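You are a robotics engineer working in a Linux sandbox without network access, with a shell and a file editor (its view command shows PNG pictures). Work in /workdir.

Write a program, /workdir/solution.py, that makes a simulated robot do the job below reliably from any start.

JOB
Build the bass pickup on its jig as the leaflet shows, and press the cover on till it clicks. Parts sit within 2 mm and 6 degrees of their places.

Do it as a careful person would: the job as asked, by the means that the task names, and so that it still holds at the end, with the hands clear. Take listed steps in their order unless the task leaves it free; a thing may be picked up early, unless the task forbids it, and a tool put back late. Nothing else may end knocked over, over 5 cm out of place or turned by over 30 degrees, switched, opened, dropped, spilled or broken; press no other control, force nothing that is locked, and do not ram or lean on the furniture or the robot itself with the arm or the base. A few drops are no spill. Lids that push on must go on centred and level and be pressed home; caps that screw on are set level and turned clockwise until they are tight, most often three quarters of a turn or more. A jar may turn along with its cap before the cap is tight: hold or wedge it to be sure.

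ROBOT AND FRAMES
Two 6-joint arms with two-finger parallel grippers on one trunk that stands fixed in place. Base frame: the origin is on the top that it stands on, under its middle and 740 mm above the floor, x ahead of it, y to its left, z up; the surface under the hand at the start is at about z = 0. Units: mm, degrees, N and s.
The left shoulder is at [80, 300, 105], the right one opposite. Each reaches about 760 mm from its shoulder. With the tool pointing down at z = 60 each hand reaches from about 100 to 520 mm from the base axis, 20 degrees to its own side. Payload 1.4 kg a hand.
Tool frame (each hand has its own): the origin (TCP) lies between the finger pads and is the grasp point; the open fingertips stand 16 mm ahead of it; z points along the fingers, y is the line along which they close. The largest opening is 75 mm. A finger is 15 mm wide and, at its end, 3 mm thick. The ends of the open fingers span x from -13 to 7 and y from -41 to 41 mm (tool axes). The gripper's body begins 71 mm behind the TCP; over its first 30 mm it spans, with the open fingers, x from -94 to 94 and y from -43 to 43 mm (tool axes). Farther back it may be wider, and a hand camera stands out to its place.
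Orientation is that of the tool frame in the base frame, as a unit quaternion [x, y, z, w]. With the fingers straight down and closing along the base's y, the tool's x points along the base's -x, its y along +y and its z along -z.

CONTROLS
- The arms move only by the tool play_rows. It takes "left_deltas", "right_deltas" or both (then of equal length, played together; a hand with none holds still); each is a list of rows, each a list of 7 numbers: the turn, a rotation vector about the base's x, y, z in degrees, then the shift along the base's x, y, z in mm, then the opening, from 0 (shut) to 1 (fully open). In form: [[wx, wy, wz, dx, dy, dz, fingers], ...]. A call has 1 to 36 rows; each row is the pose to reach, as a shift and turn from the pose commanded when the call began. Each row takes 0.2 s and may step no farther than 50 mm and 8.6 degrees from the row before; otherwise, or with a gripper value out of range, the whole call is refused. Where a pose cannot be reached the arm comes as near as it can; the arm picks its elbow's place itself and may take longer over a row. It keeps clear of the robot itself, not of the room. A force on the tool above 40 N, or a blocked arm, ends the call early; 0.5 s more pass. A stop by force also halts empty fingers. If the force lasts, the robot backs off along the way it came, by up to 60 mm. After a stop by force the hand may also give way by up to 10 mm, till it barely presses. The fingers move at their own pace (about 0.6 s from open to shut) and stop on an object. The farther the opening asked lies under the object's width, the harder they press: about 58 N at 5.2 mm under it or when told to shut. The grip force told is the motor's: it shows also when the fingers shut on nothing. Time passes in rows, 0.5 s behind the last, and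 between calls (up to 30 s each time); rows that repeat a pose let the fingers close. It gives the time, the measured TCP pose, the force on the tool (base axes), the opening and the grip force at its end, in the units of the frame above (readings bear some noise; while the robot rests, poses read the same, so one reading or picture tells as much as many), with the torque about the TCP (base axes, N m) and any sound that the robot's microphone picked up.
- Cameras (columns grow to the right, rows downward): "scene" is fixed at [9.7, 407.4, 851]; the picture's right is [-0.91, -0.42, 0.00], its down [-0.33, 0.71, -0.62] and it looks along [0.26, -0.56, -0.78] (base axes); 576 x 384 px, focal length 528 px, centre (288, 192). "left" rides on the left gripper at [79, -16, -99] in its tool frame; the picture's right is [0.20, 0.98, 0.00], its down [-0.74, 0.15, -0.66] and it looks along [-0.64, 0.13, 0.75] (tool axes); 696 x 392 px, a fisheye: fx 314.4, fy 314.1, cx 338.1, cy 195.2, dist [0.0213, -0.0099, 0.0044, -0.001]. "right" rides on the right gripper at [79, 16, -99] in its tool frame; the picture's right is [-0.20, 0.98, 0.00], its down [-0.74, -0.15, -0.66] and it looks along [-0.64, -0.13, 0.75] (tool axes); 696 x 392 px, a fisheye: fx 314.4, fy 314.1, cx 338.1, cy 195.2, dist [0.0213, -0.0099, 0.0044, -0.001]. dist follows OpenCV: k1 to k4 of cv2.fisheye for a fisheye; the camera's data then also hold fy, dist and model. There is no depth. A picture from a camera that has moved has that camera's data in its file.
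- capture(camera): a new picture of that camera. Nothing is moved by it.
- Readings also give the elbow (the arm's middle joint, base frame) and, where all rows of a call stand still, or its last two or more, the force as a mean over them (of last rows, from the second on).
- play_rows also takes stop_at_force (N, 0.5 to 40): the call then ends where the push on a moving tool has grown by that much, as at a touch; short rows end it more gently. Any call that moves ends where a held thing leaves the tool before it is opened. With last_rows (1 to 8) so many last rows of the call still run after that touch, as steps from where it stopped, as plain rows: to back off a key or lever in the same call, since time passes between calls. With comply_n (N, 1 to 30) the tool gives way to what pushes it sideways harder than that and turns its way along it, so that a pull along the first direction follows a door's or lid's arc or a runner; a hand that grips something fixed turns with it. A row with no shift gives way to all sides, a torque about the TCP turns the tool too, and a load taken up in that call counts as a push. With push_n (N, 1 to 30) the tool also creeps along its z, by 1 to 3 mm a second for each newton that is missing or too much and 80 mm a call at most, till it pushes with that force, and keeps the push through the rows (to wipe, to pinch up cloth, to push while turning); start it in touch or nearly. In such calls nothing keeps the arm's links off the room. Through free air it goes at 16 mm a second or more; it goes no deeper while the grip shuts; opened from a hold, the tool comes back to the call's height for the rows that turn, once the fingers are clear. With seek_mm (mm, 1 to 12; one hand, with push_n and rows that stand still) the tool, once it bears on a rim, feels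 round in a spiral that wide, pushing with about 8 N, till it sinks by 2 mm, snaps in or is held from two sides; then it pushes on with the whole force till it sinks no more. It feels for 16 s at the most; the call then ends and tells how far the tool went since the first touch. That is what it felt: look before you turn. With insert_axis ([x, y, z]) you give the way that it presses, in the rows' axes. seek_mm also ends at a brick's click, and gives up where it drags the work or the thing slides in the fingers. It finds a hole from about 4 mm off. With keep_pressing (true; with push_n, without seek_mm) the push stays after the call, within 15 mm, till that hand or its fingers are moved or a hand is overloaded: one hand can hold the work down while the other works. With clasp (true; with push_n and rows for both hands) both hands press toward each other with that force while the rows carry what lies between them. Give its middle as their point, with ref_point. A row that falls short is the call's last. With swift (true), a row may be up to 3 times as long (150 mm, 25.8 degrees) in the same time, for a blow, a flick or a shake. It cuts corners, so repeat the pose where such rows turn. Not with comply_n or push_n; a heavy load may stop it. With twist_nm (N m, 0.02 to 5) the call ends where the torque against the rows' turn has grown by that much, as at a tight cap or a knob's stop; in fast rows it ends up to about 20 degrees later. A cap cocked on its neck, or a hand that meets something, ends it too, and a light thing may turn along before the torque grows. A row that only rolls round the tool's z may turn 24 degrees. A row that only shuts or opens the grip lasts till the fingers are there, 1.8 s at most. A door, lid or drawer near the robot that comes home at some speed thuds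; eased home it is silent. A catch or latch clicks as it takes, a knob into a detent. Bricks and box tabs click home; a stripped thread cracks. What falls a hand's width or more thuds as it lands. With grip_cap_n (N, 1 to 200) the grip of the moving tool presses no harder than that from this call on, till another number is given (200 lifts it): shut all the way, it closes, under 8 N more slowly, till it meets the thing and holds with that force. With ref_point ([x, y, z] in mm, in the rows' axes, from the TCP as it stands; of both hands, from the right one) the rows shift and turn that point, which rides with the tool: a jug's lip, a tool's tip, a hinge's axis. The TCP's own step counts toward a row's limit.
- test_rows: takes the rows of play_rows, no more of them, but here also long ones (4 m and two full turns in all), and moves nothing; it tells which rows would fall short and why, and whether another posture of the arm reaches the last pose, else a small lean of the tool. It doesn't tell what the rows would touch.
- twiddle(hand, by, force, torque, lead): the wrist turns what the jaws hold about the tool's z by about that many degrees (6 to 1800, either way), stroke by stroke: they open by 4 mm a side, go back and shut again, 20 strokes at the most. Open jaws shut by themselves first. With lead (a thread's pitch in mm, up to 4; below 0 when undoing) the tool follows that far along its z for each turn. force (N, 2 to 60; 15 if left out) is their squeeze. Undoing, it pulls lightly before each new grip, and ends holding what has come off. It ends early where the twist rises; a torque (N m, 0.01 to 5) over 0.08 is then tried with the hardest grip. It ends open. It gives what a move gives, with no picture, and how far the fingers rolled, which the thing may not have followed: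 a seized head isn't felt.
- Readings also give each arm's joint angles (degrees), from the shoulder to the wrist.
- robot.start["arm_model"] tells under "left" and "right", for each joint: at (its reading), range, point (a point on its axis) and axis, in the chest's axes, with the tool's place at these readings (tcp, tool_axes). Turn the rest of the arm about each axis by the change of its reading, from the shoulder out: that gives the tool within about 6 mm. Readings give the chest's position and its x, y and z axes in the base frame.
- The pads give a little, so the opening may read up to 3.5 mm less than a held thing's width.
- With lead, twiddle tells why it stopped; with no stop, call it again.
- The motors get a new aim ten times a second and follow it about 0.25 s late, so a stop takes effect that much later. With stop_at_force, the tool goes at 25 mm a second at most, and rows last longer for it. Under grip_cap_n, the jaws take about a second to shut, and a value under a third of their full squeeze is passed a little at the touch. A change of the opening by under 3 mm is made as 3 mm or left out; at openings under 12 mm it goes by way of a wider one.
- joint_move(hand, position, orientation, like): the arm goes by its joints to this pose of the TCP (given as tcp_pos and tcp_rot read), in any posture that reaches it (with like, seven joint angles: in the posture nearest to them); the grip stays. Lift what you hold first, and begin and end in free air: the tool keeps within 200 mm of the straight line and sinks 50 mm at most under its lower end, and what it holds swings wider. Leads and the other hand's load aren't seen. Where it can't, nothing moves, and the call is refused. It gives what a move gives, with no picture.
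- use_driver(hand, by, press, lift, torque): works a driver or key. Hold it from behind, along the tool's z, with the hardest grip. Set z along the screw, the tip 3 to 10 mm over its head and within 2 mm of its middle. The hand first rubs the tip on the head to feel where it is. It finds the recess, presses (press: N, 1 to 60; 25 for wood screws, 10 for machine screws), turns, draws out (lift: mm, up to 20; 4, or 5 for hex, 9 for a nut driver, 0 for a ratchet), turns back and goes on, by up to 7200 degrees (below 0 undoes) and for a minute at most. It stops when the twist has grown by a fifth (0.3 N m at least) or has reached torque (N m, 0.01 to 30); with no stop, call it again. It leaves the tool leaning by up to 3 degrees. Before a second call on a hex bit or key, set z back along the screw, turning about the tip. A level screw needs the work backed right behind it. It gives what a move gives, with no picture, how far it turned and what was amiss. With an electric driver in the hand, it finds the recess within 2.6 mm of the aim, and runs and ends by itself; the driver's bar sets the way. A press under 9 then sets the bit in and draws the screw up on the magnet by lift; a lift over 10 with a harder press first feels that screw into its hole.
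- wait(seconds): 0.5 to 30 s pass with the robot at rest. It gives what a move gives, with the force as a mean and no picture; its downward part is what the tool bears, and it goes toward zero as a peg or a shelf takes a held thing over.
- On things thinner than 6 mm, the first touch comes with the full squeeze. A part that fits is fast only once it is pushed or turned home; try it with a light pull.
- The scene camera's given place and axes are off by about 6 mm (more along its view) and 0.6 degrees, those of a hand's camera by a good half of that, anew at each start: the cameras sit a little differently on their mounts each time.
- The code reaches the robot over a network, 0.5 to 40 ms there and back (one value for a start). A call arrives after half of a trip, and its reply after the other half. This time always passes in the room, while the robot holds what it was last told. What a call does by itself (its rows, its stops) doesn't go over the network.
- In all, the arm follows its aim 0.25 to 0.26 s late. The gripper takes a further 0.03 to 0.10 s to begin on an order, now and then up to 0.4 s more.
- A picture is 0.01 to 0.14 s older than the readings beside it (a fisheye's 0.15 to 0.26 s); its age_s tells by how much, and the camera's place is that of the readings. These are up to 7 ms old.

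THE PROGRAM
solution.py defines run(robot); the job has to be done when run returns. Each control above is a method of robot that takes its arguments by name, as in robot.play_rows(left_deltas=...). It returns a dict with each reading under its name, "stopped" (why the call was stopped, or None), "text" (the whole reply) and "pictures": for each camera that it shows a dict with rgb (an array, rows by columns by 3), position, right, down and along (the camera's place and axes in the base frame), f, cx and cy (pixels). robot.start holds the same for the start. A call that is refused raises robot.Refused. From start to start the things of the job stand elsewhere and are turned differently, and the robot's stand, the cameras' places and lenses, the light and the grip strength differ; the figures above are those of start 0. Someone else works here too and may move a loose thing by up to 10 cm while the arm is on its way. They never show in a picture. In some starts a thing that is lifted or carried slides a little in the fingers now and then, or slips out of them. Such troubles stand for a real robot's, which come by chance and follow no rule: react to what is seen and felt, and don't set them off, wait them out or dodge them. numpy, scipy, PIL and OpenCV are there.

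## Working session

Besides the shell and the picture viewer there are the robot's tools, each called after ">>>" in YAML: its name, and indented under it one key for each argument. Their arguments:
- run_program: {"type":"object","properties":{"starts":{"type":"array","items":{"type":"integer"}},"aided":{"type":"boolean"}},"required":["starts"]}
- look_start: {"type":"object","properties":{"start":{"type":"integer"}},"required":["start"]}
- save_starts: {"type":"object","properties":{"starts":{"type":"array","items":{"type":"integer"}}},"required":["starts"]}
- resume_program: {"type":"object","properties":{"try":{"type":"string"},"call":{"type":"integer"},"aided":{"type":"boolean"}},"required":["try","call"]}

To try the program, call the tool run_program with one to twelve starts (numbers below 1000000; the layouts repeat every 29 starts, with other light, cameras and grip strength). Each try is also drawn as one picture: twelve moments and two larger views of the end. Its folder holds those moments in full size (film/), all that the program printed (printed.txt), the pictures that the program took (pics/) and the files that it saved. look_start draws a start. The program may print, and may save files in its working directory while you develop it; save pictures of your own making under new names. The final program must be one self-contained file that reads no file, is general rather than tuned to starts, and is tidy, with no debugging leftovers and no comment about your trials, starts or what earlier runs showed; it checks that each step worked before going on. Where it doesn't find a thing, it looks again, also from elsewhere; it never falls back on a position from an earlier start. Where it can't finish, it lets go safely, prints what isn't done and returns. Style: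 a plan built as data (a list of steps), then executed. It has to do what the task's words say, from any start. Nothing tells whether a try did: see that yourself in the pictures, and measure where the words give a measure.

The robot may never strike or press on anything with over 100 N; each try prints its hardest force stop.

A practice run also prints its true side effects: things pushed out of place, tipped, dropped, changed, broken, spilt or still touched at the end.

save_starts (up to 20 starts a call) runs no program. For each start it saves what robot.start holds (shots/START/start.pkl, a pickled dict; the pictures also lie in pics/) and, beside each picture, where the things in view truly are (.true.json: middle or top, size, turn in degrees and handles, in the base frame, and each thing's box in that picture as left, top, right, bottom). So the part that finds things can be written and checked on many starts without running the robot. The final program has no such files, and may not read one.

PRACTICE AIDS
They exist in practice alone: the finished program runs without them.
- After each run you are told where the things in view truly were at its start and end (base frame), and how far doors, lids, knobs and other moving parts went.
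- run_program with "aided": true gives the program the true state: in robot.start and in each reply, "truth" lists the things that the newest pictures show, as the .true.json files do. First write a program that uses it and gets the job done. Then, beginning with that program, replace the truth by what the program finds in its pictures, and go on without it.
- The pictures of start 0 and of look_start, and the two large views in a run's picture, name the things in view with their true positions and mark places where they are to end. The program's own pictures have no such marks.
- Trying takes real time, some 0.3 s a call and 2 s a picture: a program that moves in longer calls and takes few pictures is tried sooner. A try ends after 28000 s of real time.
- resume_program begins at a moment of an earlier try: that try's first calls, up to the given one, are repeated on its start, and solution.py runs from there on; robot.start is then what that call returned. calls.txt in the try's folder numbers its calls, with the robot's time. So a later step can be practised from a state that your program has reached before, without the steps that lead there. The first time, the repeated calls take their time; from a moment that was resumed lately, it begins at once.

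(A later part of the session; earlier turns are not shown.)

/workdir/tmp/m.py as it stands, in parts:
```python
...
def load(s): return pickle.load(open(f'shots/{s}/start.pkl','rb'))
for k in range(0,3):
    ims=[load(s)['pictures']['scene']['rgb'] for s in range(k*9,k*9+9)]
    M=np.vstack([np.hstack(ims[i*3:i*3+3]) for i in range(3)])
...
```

```bash
cd /workdir; mkdir -p dev; cat > dev/kin.py <<'E'
import numpy as np, pickle
from scipy.spatial.transform import Rotation as Rot
DOWN=Rot.from_quat([0,1,0,0])
def ori(yaw=0,pitch=0):
    return (Rot.from_euler('z',yaw,degrees=True)*Rot.from_euler('y',pitch,degrees=True)*DOWN).as_matrix()
def rv(v):
    v=np.asarray(v,float); a=np.linalg.norm(v)
    if a<1e-12: return np.eye(3)
    k=v/a; K=np.array([[0,-k[2],k[1]],[k[2],0,-k[0]],[-k[1],k[0],0]])
    return np.eye(3)+np.sin(a)*K+(1-np.cos(a))*K@K
class Kin:
    def __init__(s,start,h):
        m=start['arm_model'][h]; idx=[0,1,3,4,5,6]; c=np.array(start['chest position'])
        s.at=np.array(m['at'])[idx]; s.rng=np.array(m['range'])[idx]
        s.pt=np.array(m['point'])[idx]+c; s.ax=np.array(m['axis'])[idx]; s.ax/=np.linalg.norm(s.ax,axis=1)[:,None]
        s.tcp=np.array(m['tcp'])+c; s.R0=Rot.from_matrix(np.array(m['tool_axes']).T).as_matrix()
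    def fk(s,q,full=False):
        R=np.eye(3);t=np.zeros(3);P=[];A=[]
        for i in range(6):
            P.append(R@s.pt[i]+t);A.append(R@s.ax[i])
            Ri=rv(s.ax[i]*np.radians(q[i]-s.at[i]))
            t=t+R@(s.pt[i]-Ri@s.pt[i]);R=R@Ri
        p=R@s.tcp+t;Rt=R@s.R0
        if full: return p,Rt,np.array(P),np.array(A)
        return p,Rt
    def ik(s,p,R,q0=None):
        q=np.array(s.at if q0 is None else q0,float)
        for it in range(60):
            pc,Rc,P,A=s.fk(q,True)
            e=np.r_[p-pc,200*Rot.from_matrix(R@Rc.T).as_rotvec()]
            if np.linalg.norm(e)<0.02: return q,True
            J=np.vstack([np.cross(A,pc-P).T,200*A.T])
            d=np.degrees(np.linalg.solve(J.T@J+10*np.eye(6),J.T@e))
            q=q+d*min(1,20/np.abs(d).max())
        return q,False
if __name__=='__main__':
    d=pickle.load(open('shots/3/start.pkl','rb'))
    k=Kin(d,'left')
    print(k.fk(k.at),d['left_tcp_pos'],d['left_tcp_rot'])
    np.set_printoptions(precision=1,suppress=True,linewidth=150)
    for pitch in [0,-20,20,40]:
      for z in [10,80,150,220]:
        print('pitch',pitch,'z',z)
        for r in [100,150,200,300,400,500,550,600]:
            q,ok=k.ik(np.array([60+r,300,z]),ori(0,pitch))
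            print('   ',r,q,ok, '' if np.all((q>k.rng[:,0])&(q<k.rng[:,1])) else 'LIMIT')
E
python3 dev/kin.py | head -150
```

```text
(array([393.6, 296.6, 112.3]), array([[-9.99340389e-01, -1.09590881e-03, -3.62985719e-02],
       [-9.03443883e-04,  9.99985450e-01, -5.31825057e-03],
       [ 3.63038720e-02, -5.28194887e-03, -9.99326838e-01]])) [393.4, 296.6, 112.4] [-0.001, 1.0, -0.003, -0.018]
pitch 0 z 10
    100 [  0.  -24.6 150.4  54.1  90.    0. ] True 
    150 [  0.  -11.2 141.8  49.4  90.    0. ] True 
    200 [  0.    0.3 131.6  48.1  90.   -0. ] True 
    300 [  0.   20.7 106.9  52.4  90.   -0. ] True 
    400 [-0.  42.  73.3 64.6 90.  -0. ] True 
    500 [-0.  81.4 -0.5 98.8 90.  -0. ] False LIMIT
    550 [-0.  84.  -3.5 98.  90.  -0. ] False LIMIT
    600 [-0.  85.  -3.6 96.2 90.  -0. ] False LIMIT
pitch 0 z 80
    100 [  0.  -29.  136.3  72.6  90.    0. ] True 
    150 [  0.  -16.6 129.   67.6  90.    0. ] True 
    200 [  0.   -5.2 119.8  65.3  90.   -0. ] True 
    300 [ 0.  16.4 96.  67.6 90.  -0. ] True 
    400 [-0.  40.7 59.7 79.7 90.  -0. ] True 
    500 [ -0.   75.9  -3.6 106.7  90.   -0. ] False LIMIT
    550 [ -0.   77.6  -3.6 104.2  90.   -0. ] False LIMIT
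    600 [  0.   78.9  -3.6 102.1  90.   -0. ] False LIMIT
pitch 0 z 150
    100 [  0.  -27.8 119.7  88.   90.    0. ] True LIMIT
    150 [  0.  -16.8 113.2  83.6  90.    0. ] True 
    200 [  0.   -5.9 104.6  81.4  90.   -0. ] True 
    300 [ 0.  16.2 80.3 83.5 90.  -0. ] True 
    400 [ -0.   48.   30.2 101.8  90.   -0. ] True LIMIT
    500 [ -0.   69.6  -3.6 112.6  90.   -0. ] False LIMIT
    550 [  0.   71.6  -3.6 109.9  90.   -0. ] False LIMIT
    600 [  0.   73.3  -3.6 107.6  90.    0. ] False LIMIT
pitch 0 z 220
    100 [  0.  -22.8 100.2 102.5  90.    0. ] True LIMIT
    150 [  0.  -12.8  93.8  99.   90.    0. ] True LIMIT
    200 [ 0.  -2.4 84.9 97.5 90.  -0. ] True LIMIT
    300 [  0.   21.5  56.5 102.   90.   -0. ] True LIMIT
    400 [ -0.   58.3  -3.6 124.7  90.   -0. ] False LIMIT
    500 [  0.   63.9  -3.6 117.9  90.   -0. ] False LIMIT
    550 [  0.   66.1  -3.6 115.1  90.    0. ] False LIMIT
    600 [  0.   68.1  -3.6 112.6  90.    0. ] False LIMIT
pitch -20 z 10
    100 [  0.  -53.8 159.9  53.9  90.    0. ] True 
    150 [  0.  -35.6 155.2  40.4  90.    0. ] True 
    200 [  0.  -20.3 147.9  32.4  90.    0. ] True 
    300 [  0.    3.5 128.1  28.4  90.   -0. ] True 
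    400 [  0.   23.6 102.5  33.8  90.   -0. ] True 
    500 [-0.  45.9 66.5 47.6 90.  -0. ] True 
    550 [-0.  64.9 31.1 64.  90.  -0. ] True 
    600 [-0.  83.3 -3.6 79.3 90.  -0. ] False LIMIT
pitch -20 z 80
    100 [  0.  -51.8 143.6  68.3  90.    0. ] True 
    150 [  0.  -38.1 140.1  58.1  90.    0. ] True 
    200 [  0.  -25.1 134.2  50.9  90.    0. ] True 
    300 [  0.   -1.9 116.6  45.2  90.   -0. ] True 
    400 [ 0.  19.7 91.5 48.8 90.  -0. ] True 
    500 [-0.  45.6 51.  63.3 90.  -0. ] True 
    550 [-0.  74.6 -3.6 88.5 90.  -0. ] False LIMIT
    600 [-0.  76.6 -3.6 85.7 90.  -0. ] False LIMIT
pitch -20 z 150
    100 [  0.  -46.3 125.9  80.5  90.    0. ] True 
    150 [  0.  -35.4 122.9  72.5  90.    0. ] True 
    200 [  0.  -24.4 117.8  66.6  90.    0. ] True 
    300 [  0.   -2.6 101.4  61.3  90.   -0. ] True 
    400 [ 0.  19.8 75.4 64.8 90.  -0. ] True 
    500 [-0.  61.4  4.6 93.9 90.  -0. ] False LIMIT
    550 [-0.  68.  -3.6 94.5 90.  -0. ] False LIMIT
    600 [-0.  70.3 -3.6 91.4 90.  -0. ] False LIMIT
pitch -20 z 220
    100 [  0.  -38.5 106.   92.5  90.    0. ] True LIMIT
    150 [  0.  -29.4 103.3  86.1  90.    0. ] True 
    200 [  0.  -19.7  98.3  81.4  90.    0. ] True 
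    300 [ 0.   0.9 81.5 77.6 90.  -0. ] True 
    400 [ 0.  26.2 49.4 84.4 90.  -0. ] True 
    500 [ -0.   59.3  -3.6 103.3  90.   -0. ] False LIMIT
    550 [-0.  62.2 -3.6 99.7 90.  -0. ] False LIMIT
    600 [ 0.  64.7 -3.6 96.7 90.  -0. ] False LIMIT
pitch 20 z 10
    100 [  0.   -0.1 139.9  60.2  90.    0. ] True 
    150 [  0.   10.1 128.5  61.4  90.   -0. ] True 
    200 [  0.   19.7 115.9  64.4  90.   -0. ] True 
    300 [-0.  39.3 85.  75.7 90.  -0. ] True 
    400 [ -0.   77.   13.8 109.1  90.   -0. ] False LIMIT
    500 [ -0.   87.1  -3.3 114.7  90.   -0. ] False LIMIT
    550 [  0.   87.8  -3.6 113.1  90.   -0. ] False LIMIT
    600 [  0.   88.2  -3.6 111.6  90.    0. ] False LIMIT
pitch 20 z 80
    100 [  0.   -8.1 129.3  78.8  90.    0. ] True 
    150 [  0.    2.9 118.8  78.2  90.   -0. ] True 
    200 [  0.   13.4 106.7  79.9  90.   -0. ] True 
    300 [-0.  35.4 75.1 89.5 90.  -0. ] True LIMIT
    400 [ -0.   78.1  -3.6 125.1  90.   -0. ] False LIMIT
    500 [ -0.   80.9  -3.6 120.9  90.   -0. ] False LIMIT
    550 [  0.   81.9  -3.6 118.8  90.    0. ] False LIMIT
    600 [  0.   82.6  -3.6 116.9  90.    0. ] False LIMIT
pitch 20 z 150
    100 [  0.  -10.6 115.3  95.4  90.    0. ] True LIMIT
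    150 [  0.    0.3 105.4  94.3  90.   -0. ] True LIMIT
    200 [ 0.  11.2 93.3 95.5 90.  -0. ] True LIMIT
    300 [ -0.   35.9  58.4 105.8  90.   -0. ] True LIMIT
    400 [ -0.   71.3  -3.6 131.6  90.   -0. ] False LIMIT
    500 [  0.   74.9  -3.6 126.5  90.   -0. ] False LIMIT
    550 [  0.   76.3  -3.6 124.1  90.    0. ] False LIMIT
    600 [  0.   77.4  -3.6 121.8  90.    0. ] False LIMIT
pitch 20 z 220
    100 [  0.   -8.8  97.7 111.1  90.    0. ] True LIMIT
    150 [  0.    1.9  87.7 110.4  90.   -0. ] True LIMIT
    200 [  0.   13.3  74.6 112.1  90.   -0. ] True LIMIT
    300 [ -0.   50.3  15.4 134.3  90.   -0. ] False LIMIT
    400 [ -0.   65.3  -3.6 137.4  90.   -0. ] False LIMIT
    500 [  0.   69.5  -3.6 131.5  90.    0. ] False LIMIT
    550 [  0.   71.1  -3.6 128.7  90.    0. ] False LIMIT
    600 [  0.   72.5  -3.6 126.1  90.    0. ] False LIMIT
pitch 40 z 10
    100 [  0.   21.5 129.5  69.1  90.   -0. ] True 
    150 [  0.   29.6 116.1  74.2  90.   -0. ] True 
    200 [  0.   38.1 101.3  80.6  90.   -0. ] True 
    300 [-0.  59.3 61.6 99.1 90.  -0. ] True LIMIT
    400 [ -0.   91.   -1.  129.6  90.   -0. ] False LIMIT
    500 [  0.   92.5  -3.6 128.3  90.   -0. ] False LIMIT
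    550 [  0.   92.4  -3.6 126.5  90.   -0. ] False LIMIT
    600 [  0.   92.2  -3.6 124.6  90.    0. ] False LIMIT
pitch 40 z 80
    100 [  0.   11.1 123.2  85.7  90.   -0. ] True 
    150 [  0.   20.9 110.3  88.9  90.   -0. ] True LIMIT
    200 [ 0.  30.7 95.5 93.8 90.  -0. ] True LIMIT
    300 [ -0.   55.1  53.2 111.6  90.   -0. ] True LIMIT
    400 [ -0.   85.3  -3.6 137.6  90.   -0. ] False LIMIT
    500 [  0.   86.6  -3.6 134.   90.   -0. ] False LIMIT
    550 [  0.   86.9  -3.6 131.7  90.   -0. ] False LIMIT
    600 [  0.   87.1  -3.6 129.4  89.9   0. ] False LIMIT
pitch 40 z 150
    100 [  0.    5.1 112.9 102.   90.   -0. ] True LIMIT
    150 [  0.   15.7 100.3 104.   90.   -0. ] True LIMIT
    200 [  0.   26.6  85.2 108.2  90.   -0. ] True LIMIT
    300 [ -0.   57.6  32.6 129.8  90.   -0. ] True LIMIT
    400 [ -0.   78.8  -3.6 144.1  90.   -0. ] False LIMIT
    500 [  0.   80.9  -3.6 139.2  90.   -0. ] False LIMIT
    550 [  0.   81.6  -3.6 136.5  90.    0. ] False LIMIT
    600 [  0.   82.1  -3.6 133.8  89.9   0. ] False LIMIT
pitch 40 z 220
    100 [  0.    3.5  98.7 117.9  90.   -0. ] True LIMIT
    150 [  0.   14.5  85.8 119.7  90.   -0. ] True LIMIT
    200 [  0.   26.6  69.3 124.1  90.   -0. ] True LIMIT
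    300 [ -0.   67.4  -1.5 154.1  90.   -0. ] False LIMIT
    400 [  0.   72.7  -3.6 149.8  90.   -0. ] False LIMIT
    500 [  0.   75.6  -3.6 143.7  90.    0. ] False LIMIT
    550 [  0.   76.6  -3.6 140.6  89.9   0. ] False LIMIT
    600 [  0.   77.4  -3.6 137.7  89.9   0. ] False LIMIT
```

```bash
cd /workdir; cat > dev/ex.py <<'E'
import numpy as np, pickle, time
from kin import *
np.set_printoptions(precision=2,suppress=True,linewidth=170)
class Ex:
    def __init__(s,robot):
        s.r=robot; s.kin={h:Kin(robot.start,h) for h in ('left','right')}
        s.last=robot.start; s.log=[]; s.cmd={}; s.g={'left':1.0,'right':1.0}
        for h in s.kin: s.cmd[h]=s.read(h)
    def read(s,h): return np.array(s.last[h+'_tcp_pos']),Rot.from_quat(s.last[h+'_tcp_rot']).as_matrix()
    def call(s,name,**kw):
        r=getattr(s.r,name)(**kw)
        if 'left_tcp_pos' in r: s.last=r
        s.log.append((name,kw,r,{h:(c[0].copy(),c[1].copy()) for h,c in s.cmd.items()}))
        return r
    def rep(s,h,tag=''):
        p,R=s.read(h); c=s.cmd[h]; r=s.last
        print(len(s.log),tag,'t',r['time'],'p',p,'err',p-c[0],np.degrees(Rot.from_matrix(R@c[1].T).as_rotvec()),'F',r[h+'_ft_force'],'w',r[h+'_grip_width'],r[h+'_gripper_force'],r['stopped'],list(r.get('pictures',{})))
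    def jm(s,h,p,R):
        r=s.call('joint_move',hand=h,position=list(map(float,p)),orientation=Rot.from_matrix(R).as_quat().tolist())
        s.cmd[h]=(np.array(p,float),R); s.rep(h,'jm')
    def go(s,h,p,R=None,g=None,step=35,hold=1,**kw):
        p0,R0=s.cmd[h]; p=np.array(p,float); R=R0 if R is None else R
        if g is not None: s.g[h]=g
        w=np.degrees(Rot.from_matrix(R@R0.T).as_rotvec()); d=p-p0
        n=int(max(1,np.ceil(np.linalg.norm(d)/step),np.ceil(np.linalg.norm(w)/8)))
        rows=[[*map(float,w*k/n),*map(float,d*k/n),s.g[h]] for k in range(1,n+1)]
        rows+= [rows[-1]]*hold
        s.cmd[h]=(p,R)
        r=s.call('play_rows',**{h+'_deltas':rows},**kw); s.rep(h,'go'); return r
    def cap(s,c):
        r=s.call('capture',camera=c); return r
    def save(s): pickle.dump(s.log,open('log.pkl','wb'))
E
cat > solution.py <<'E'
import sys; sys.path.insert(0,'/workdir/dev')
from ex import *
def run(robot):
    e=Ex(robot); h='left'
    try:
        r=e.go(h,e.cmd[h][0]); print(r['text'])
        e.jm(h,[380,200,130],ori(-20,-20)); c=e.cap(h); print(c['text'],c.keys())
        e.go(h,[470,70,170],ori(0,-45));e.cap(h)
        e.go(h,[470,-20,170],ori(-10,-45));e.cap(h)
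        e.go(h,[450,20,100],ori(-10,-35));e.cap(h)
        e.go(h,[320,55,70],ori(0,0));e.cap(h)
        e.go(h,[310,55,50],ori(0,0));e.cap(h)
        e.go(h,[320,55,60],ori(-45,0));e.cap(h)
        e.go(h,[320,55,60],ori(-90,0));e.cap(h)
        e.go(h,[215,24,70],ori(-90,0));e.cap(h)
        e.go(h,[215,24,60],ori(-45,0));e.cap(h)
        e.go(h,[215,24,60],ori(0,0));e.cap(h)
        e.go(h,[225,24,40],ori(0,0));e.cap(h)
        e.go(h,[225,24,80],ori(0,0));e.cap(h)
        e.go(h,[358,235,70],ori(0,0));e.cap(h)
        e.go(h,[459,111,70],ori(-20,-10));e.cap(h)
        e.go(h,[400,300,110],ori(0,0));
        h='right'
        e.jm(h,[350,-250,110],ori(10,0)); 
        e.go(h,[382,-147,50],ori(23,0));e.cap(h)
        e.go(h,[392,-143,30],ori(23,0));e.cap(h)
        e.go(h,[382,-147,50],ori(70,0));e.cap(h)
        e.go(h,[320,-110,60],ori(70,0));e.cap(h)
        e.go(h,[320,-110,60],ori(0,0));e.cap(h)
        e.go(h,[320,-110,60],g=0,hold=4);e.cap(h)
        e.cap('scene')
    finally: e.save()
E
```

```text
(no output)
```

>>> run_program:
  starts: [3]
  aided: true

```text
start 3: the program ran to its end; ended at 37 s after 46 calls; force stops 0; side effects: none; picture: runs/005_start3/film.png
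truly, at the start (base frame, mm): brass base plate middle [215.0, 24.0, 9.0], turned 99.0 degrees; alnico bar middle [358.0, 235.0, 18.0], turned -90.0 degrees; wound coil middle [164.0, -171.0, 6.0], turned 55.0 degrees; wound coil middle [382.0, -147.0, 6.0], turned 113.0 degrees; pole piece middle [428.0, -49.0, 11.0], turned -61.0 degrees; pole piece middle [469.0, -196.0, 11.0], turned -49.0 degrees; pole piece middle [230.0, 141.0, 11.0], turned 121.0 degrees; pole piece middle [360.0, 155.0, 11.0], turned 42.0 degrees; pole piece middle [514.0, -95.0, 11.0], turned 54.0 degrees; pole piece middle [401.0, 22.0, 11.0], turned -26.0 degrees; pole piece middle [107.0, -17.0, 11.0], turned 74.0 degrees; pole piece middle [440.0, -109.0, 11.0], turned -63.0 degrees; pickup cover middle [459.0, 111.0, 11.0], turned 70.0 degrees; knurled post nut middle [398.0, -285.0, 5.0], turned 90.0 degrees; knurled post nut middle [458.0, -285.0, 5.0], turned 90.0 degrees; bridge bar middle [438.0, -345.0, 5.0], turned -90.0 degrees
truly, at the end (base frame, mm): brass base plate middle [215.0, 24.0, 9.0], turned 99.0 degrees; alnico bar middle [358.0, 235.0, 18.0], turned -90.0 degrees; wound coil middle [164.0, -171.0, 6.0], turned 55.0 degrees; wound coil middle [382.0, -147.0, 6.0], turned 113.0 degrees; pole piece middle [428.0, -49.0, 11.0], turned -61.0 degrees; pole piece middle [469.0, -196.0, 11.0], turned -49.0 degrees; pole piece middle [230.0, 141.0, 11.0], turned 121.0 degrees; pole piece middle [360.0, 155.0, 11.0], turned 42.0 degrees; pole piece middle [514.0, -95.0, 11.0], turned 54.0 degrees; pole piece middle [401.0, 22.0, 11.0], turned -26.0 degrees; pole piece middle [107.0, -17.0, 11.0], turned 74.0 degrees; pole piece middle [440.0, -109.0, 11.0], turned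 -63.0 degrees; pickup cover middle [459.0, 111.0, 11.0], turned 70.0 degrees; brass saddle middle [318.0, -285.0, 8.0], turned -79.0 degrees; brass saddle middle [258.0, -285.0, 8.0], turned -99.0 degrees; knurled post nut middle [398.0, -285.0, 5.0], turned 90.0 degrees
.9 170.2] err [-0.5  0.9  0.2] [ 0.03  0.33 -0.36] F [-1.2, 2.4, -0.2] w 74.9 0.1 None []
6 go t 5.0 p [470.4 -18.8 172.2] err [0.4 1.2 2.2] [-0.24 -0.18  0.35] F [-3.9, 4.1, -1.9] w 74.9 0.2 None []
8 go t 6.3 p [449.2  19.   97. ] err [-0.8 -1.  -3. ] [ 0.29  0.18 -0.02] F [-4.8, 5.8, -3.1] w 74.9 0.0 None []
10 go t 8.0 p [320.7  54.9  70.3] err [ 0.7 -0.1  0.3] [ 0.11 -0.34 -0.23] F [7.4, -6.1, 0.8] w 74.9 0.1 None []
12 go t 9.0 p [310.6  56.6  48.5] err [ 0.6  1.6 -1.5] [ 0.34 -0.11  0.11] F [-0.4, 1.0, -1.9] w 74.9 0.1 None []
14 go t 10.9 p [321.8  55.8  60.3] err [1.8 0.8 0.3] [-0.13 -0.32  0.33] F [-1.6, 1.9, -1.8] w 74.9 0.1 None []
16 go t 12.8 p [319.6  56.1  57.8] err [-0.4  1.1 -2.2] [0.49 0.16 0.4 ] F [-2.3, 3.8, -1.7] w 74.9 0.1 None []
18 go t 14.4 p [216.4  23.4  68.9] err [ 1.4 -0.6 -1.1] [ 0.08  0.08 -0.16] F [1.5, -1.0, 0.2] w 74.9 0.1 None []
20 go t 16.3 p [214.3  24.1  60.8] err [-0.7  0.1  0.8] [ 0.24  0.27 -0.28] F [-4.1, 4.0, -0.7] w 74.9 0.1 None []
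22 go t 18.2 p [213.6  24.3  59.2] err [-1.4  0.3 -0.8] [ 0.34  0.23 -0.34] F [0.8, -1.3, -0.6] w 74.9 0.1 None []
24 go t 19.2 p [223.9  23.7  42.4] err [-1.1 -0.3  2.4] [-0.34 -0.23  0.11] F [0.4, -1.0, 1.1] w 74.9 0.0 None []
26 go t 20.3 p [224.7  23.6  76.7] err [-0.3 -0.4 -3.3] [0.11 0.11 0.  ] F [-2.3, 1.6, 0.7] w 74.9 0.2 None []
28 go t 22.6 p [356.8 236.3  71. ] err [-1.2  1.3  1. ] [ 0.57 -0.23  0.23] F [-2.2, -1.1, -0.6] w 74.9 0.1 None []
30 go t 24.4 p [458.8 110.7  71.2] err [-0.2 -0.3  1.2] [-0.39 -0.3   0.09] F [-2.4, 1.0, -0.3] w 74.9 0.1 None []
32 go t 26.3 p [403.4 299.5 107.7] err [ 3.4 -0.5 -2.3] [ 0.23 -0.23  0.23] F [2.5, -0.2, -0.1] w 74.9 0.0 None []
33 jm t 27.2 p [ 349.7 -249.6  108.9] err [-0.3  0.4 -1.1] [ 0.3   0.49 -0.13] F [6.7, 1.6, 2.4] w 74.9 0.1 None []
34 go t 28.7 p [ 380.5 -147.9   51. ] err [-1.5 -0.9  1. ] [ 0.09  0.14 -0.16] F [-1.7, -1.0, -0.9] w 74.9 0.1 None []
36 go t 29.6 p [ 390.7 -143.8   31.4] err [-1.3 -0.8  1.4] [ 0.09  0.14 -0.16] F [-1.4, -0.4, 0.1] w 74.9 0.1 None []
38 go t 31.6 p [ 383.6 -147.1   47.9] err [ 1.6 -0.1 -2.1] [-0.07  0.09 -0.2 ] F [2.7, 0.2, -0.5] w 74.9 0.1 None []
40 go t 32.9 p [ 319.7 -111.2   58.8] err [-0.3 -1.2 -1.2] [-0.3   0.63  0.05] F [-0.1, 0.0, -0.6] w 74.9 0.1 None []
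42 go t 35.5 p [ 320.1 -109.3   58.7] err [ 0.1  0.7 -1.3] [-0.23  0.34  0.34] F [0.5, 1.0, -0.5] w 74.9 0.1 None []
44 go t 37.4 p [ 320.4 -109.8   59. ] err [ 0.4  0.2 -1. ] [-0.11  0.34  0.11] F [1.1, 1.3, 1.1] w 0.0 44.8 None []
```

```bash
cd /workdir; head -60 runs/005_start3/printed.txt; ls runs/005_start3/pics | grep png | tr '\n' ' '; cat > dev/mont.py <<'E'
import cv2,sys,glob,numpy as np
# mont.py out run cols scale idx...
out,run,cols,sc=sys.argv[1],sys.argv[2],int(sys.argv[3]),float(sys.argv[4])
d=glob.glob(f'/workdir/runs/{int(run):03d}_*')[0]
fs=sorted(glob.glob(d+'/pics/*.png'))
sel=[f for a in sys.argv[5:] for f in fs if f.split('/')[-1].startswith('%03d_'%int(a))]
ims=[]
for f in sel:
    im=cv2.imread(f); im=cv2.resize(im,(696,392)) if im.shape[1]!=696 else im[::-1,::-1].copy()
    im=cv2.resize(im,None,fx=sc,fy=sc,interpolation=cv2.INTER_CUBIC)
    cv2.putText(im,f.split('/')[-1],(5,15),0,.5,(0,255,255),1); ims.append(im)
while len(ims)%cols: ims.append(ims[0]*0)
cv2.imwrite(f'/workdir/tmp/{out}.png',np.vstack([np.hstack(ims[i:i+cols]) for i in range(0,len(ims),cols)]))
E
```

```text
1 go t 0.9 p [393.4 296.4 112.4] err [ 0.  -0.2  0. ] [-0.   -0.   -0.11] F [0.2, -0.2, -0.3] w 74.9 0.1 None []
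time: 0.9
left_tcp_pos: [393.4, 296.4, 112.4]
left_tcp_rot: [0.0, 1.0, -0.003, -0.018]
left_ft_force: [0.2, -0.2, -0.3]
left_mean force: [0.27, 0.24, 0.28]
left_torque: [-0.02, -0.04, -0.04]
left_grip_width: 74.9
left_gripper_force: 0.1
left_joint angles: [0.4, 25.6, 0.0, 76.4, 80.1, 89.7, 0.4]
left_elbow: [194.0, 299.0, 342.9]
right_tcp_pos: [398.4, -295.9, 117.9]
right_tcp_rot: [-0.001, 1.0, 0.004, -0.015]
right_ft_force: [0.0, -0.3, 0.8]
right_mean force: [0.09, -0.1, -0.26]
right_torque: [0.04, 0.0, 0.02]
right_grip_width: 74.9
right_gripper_force: 0.1
right_joint angles: [0.4, 26.5, 0.0, 73.8, 81.4, 89.6, 0.4]
right_elbow: [198.0, -299.0, 340.9]
left joints allow a turn about the tool's z of: [120.0, -120.0]
chest position: [0.1, -0.0, 105.0]
chest axes: [[1.0, 0.0, 0.0], [0.0, 1.0, 0.0], [0.0, 0.0, 1.0]]
2 jm t 1.9 p [381.3 199.4 129.3] err [ 1.3 -0.6 -0.7] [-0.24 -0.07  0.08] F [6.0, -1.5, 2.0] w 74.9 0.1 None []
taken dict_keys(['stopped', 'text', 'taken', 'truth', 'pictures'])
4 go t 3.6 p [469.5  70.9 170.2] err [-0.5  0.9  0.2] [ 0.03  0.33 -0.36] F [-1.2, 2.4, -0.2] w 74.9 0.1 None []
6 go t 5.0 p [470.4 -18.8 172.2] err [0.4 1.2 2.2] [-0.24 -0.18  0.35] F [-3.9, 4.1, -1.9] w 74.9 0.2 None []
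8 go t 6.3 p [449.2  19.   97. ] err [-0.8 -1.  -3. ] [ 0.29  0.18 -0.02] F [-4.8, 5.8, -3.1] w 74.9 0.0 None []
10 go t 8.0 p [320.7  54.9  70.3] err [ 0.7 -0.1  0.3] [ 0.11 -0.34 -0.23] F [7.4, -6.1, 0.8] w 74.9 0.1 None []
12 go t 9.0 p [310.6  56.6  48.5] err [ 0.6  1.6 -1.5] [ 0.34 -0.11  0.11] F [-0.4, 1.0, -1.9] w 74.9 0.1 None []
14 go t 10.9 p [321.8  55.8  60.3] err [1.8 0.8 0.3] [-0.13 -0.32  0.33] F [-1.6, 1.9, -1.8] w 74.9 0.1 None []
16 go t 12.8 p [319.6  56.1  57.8] err [-0.4  1.1 -2.2] [0.49 0.16 0.4 ] F [-2.3, 3.8, -1.7] w 74.9 0.1 None []
18 go t 14.4 p [216.4  23.4  68.9] err [ 1.4 -0.6 -1.1] [ 0.08  0.08 -0.16] F [1.5, -1.0, 0.2] w 74.9 0.1 None []
20 go t 16.3 p [214.3  24.1  60.8] err [-0.7  0.1  0.8] [ 0.24  0.27 -0.28] F [-4.1, 4.0, -0.7] w 74.9 0.1 None []
22 go t 18.2 p [213.6  24.3  59.2] err [-1.4  0.3 -0.8] [ 0.34  0.23 -0.34] F [0.8, -1.3, -0.6] w 74.9 0.1 None []
24 go t 19.2 p [223.9  23.7  42.4] err [-1.1 -0.3  2.4] [-0.34 -0.23  0.11] F [0.4, -1.0, 1.1] w 74.9 0.0 None []
26 go t 20.3 p [224.7  23.6  76.7] err [-0.3 -0.4 -3.3] [0.11 0.11 0.  ] F [-2.3, 1.6, 0.7] w 74.9 0.2 None []
28 go t 22.6 p [356.8 236.3  71. ] err [-1.2  1.3  1. ] [ 0.57 -0.23  0.23] F [-2.2, -1.1, -0.6] w 74.9 0.1 None []
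30 go t 24.4 p [458.8 110.7  71.2] err [-0.2 -0.3  1.2] [-0.39 -0.3   0.09] F [-2.4, 1.0, -0.3] w 74.9 0.1 None []
32 go t 26.3 p [403.4 299.5 107.7] err [ 3.4 -0.5 -2.3] [ 0.23 -0.23  0.23] F [2.5, -0.2, -0.1] w 74.9 0.0 None []
33 jm t 27.2 p [ 349.7 -249.6  108.9] err [-0.3  0.4 -1.1] [ 0.3   0.49 -0.13] F [6.7, 1.6, 2.4] w 74.9 0.1 None []
34 go t 28.7 p [ 380.5 -147.9   51. ] err [-1.5 -0.9  1. ] [ 0.09  0.14 -0.16] F [-1.7, -1.0, -0.9] w 74.9 0.1 None []
36 go t 29.6 p [ 390.7 -143.8   31.4] err [-1.3 -0.8  1.4] [ 0.09  0.14 -0.16] F [-1.4, -0.4, 0.1] w 74.9 0.1 None []
38 go t 31.6 p [ 383.6 -147.1   47.9] err [ 1.6 -0.1 -2.1] [-0.07  0.09 -0.2 ] F [2.7, 0.2, -0.5] w 74.9 0.1 None []
40 go t 32.9 p [ 319.7 -111.2   58.8] err [-0.3 -1.2 -1.2] [-0.3   0.63  0.05] F [-0.1, 0.0, -0.6] w 74.9 0.1 None []
42 go t 35.5 p [ 320.1 -109.3   58.7] err [ 0.1  0.7 -1.3] [-0.23  0.34  0.34] F [0.5, 1.0, -0.5] w 74.9 0.1 None []
44 go t 37.4 p [ 320.4 -109.8   59. ] err [ 0.4  0.2 -1. ] [-0.11  0.34  0.11] F [1.1, 1.3, 1.1] w 0.0 44.8 None []
000_left.png 000_right.png 000_scene.png 003_left.png 005_left.png 007_left.png 010_left.png 012_left.png 014_left.png 016_left.png 019_left.png 021_left.png 023_left.png 026_left.png 028_left.png 030_left.png 032_left.png 035_left.png 039_right.png 042_right.png 044_right.png 046_right.png 049_right.png 051_right.png 052_scene.png 
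```

```bash
cd /workdir; python3 dev/mont.py a 5 2 1.3 5 7 10 12 14 16; python3 dev/mont.py b 5 2 1.3 19 21 23 26 28 32;python3 dev/mont.py c 5 2 1.3 35 39 42 44 46 51
```

```text
(no output)
```

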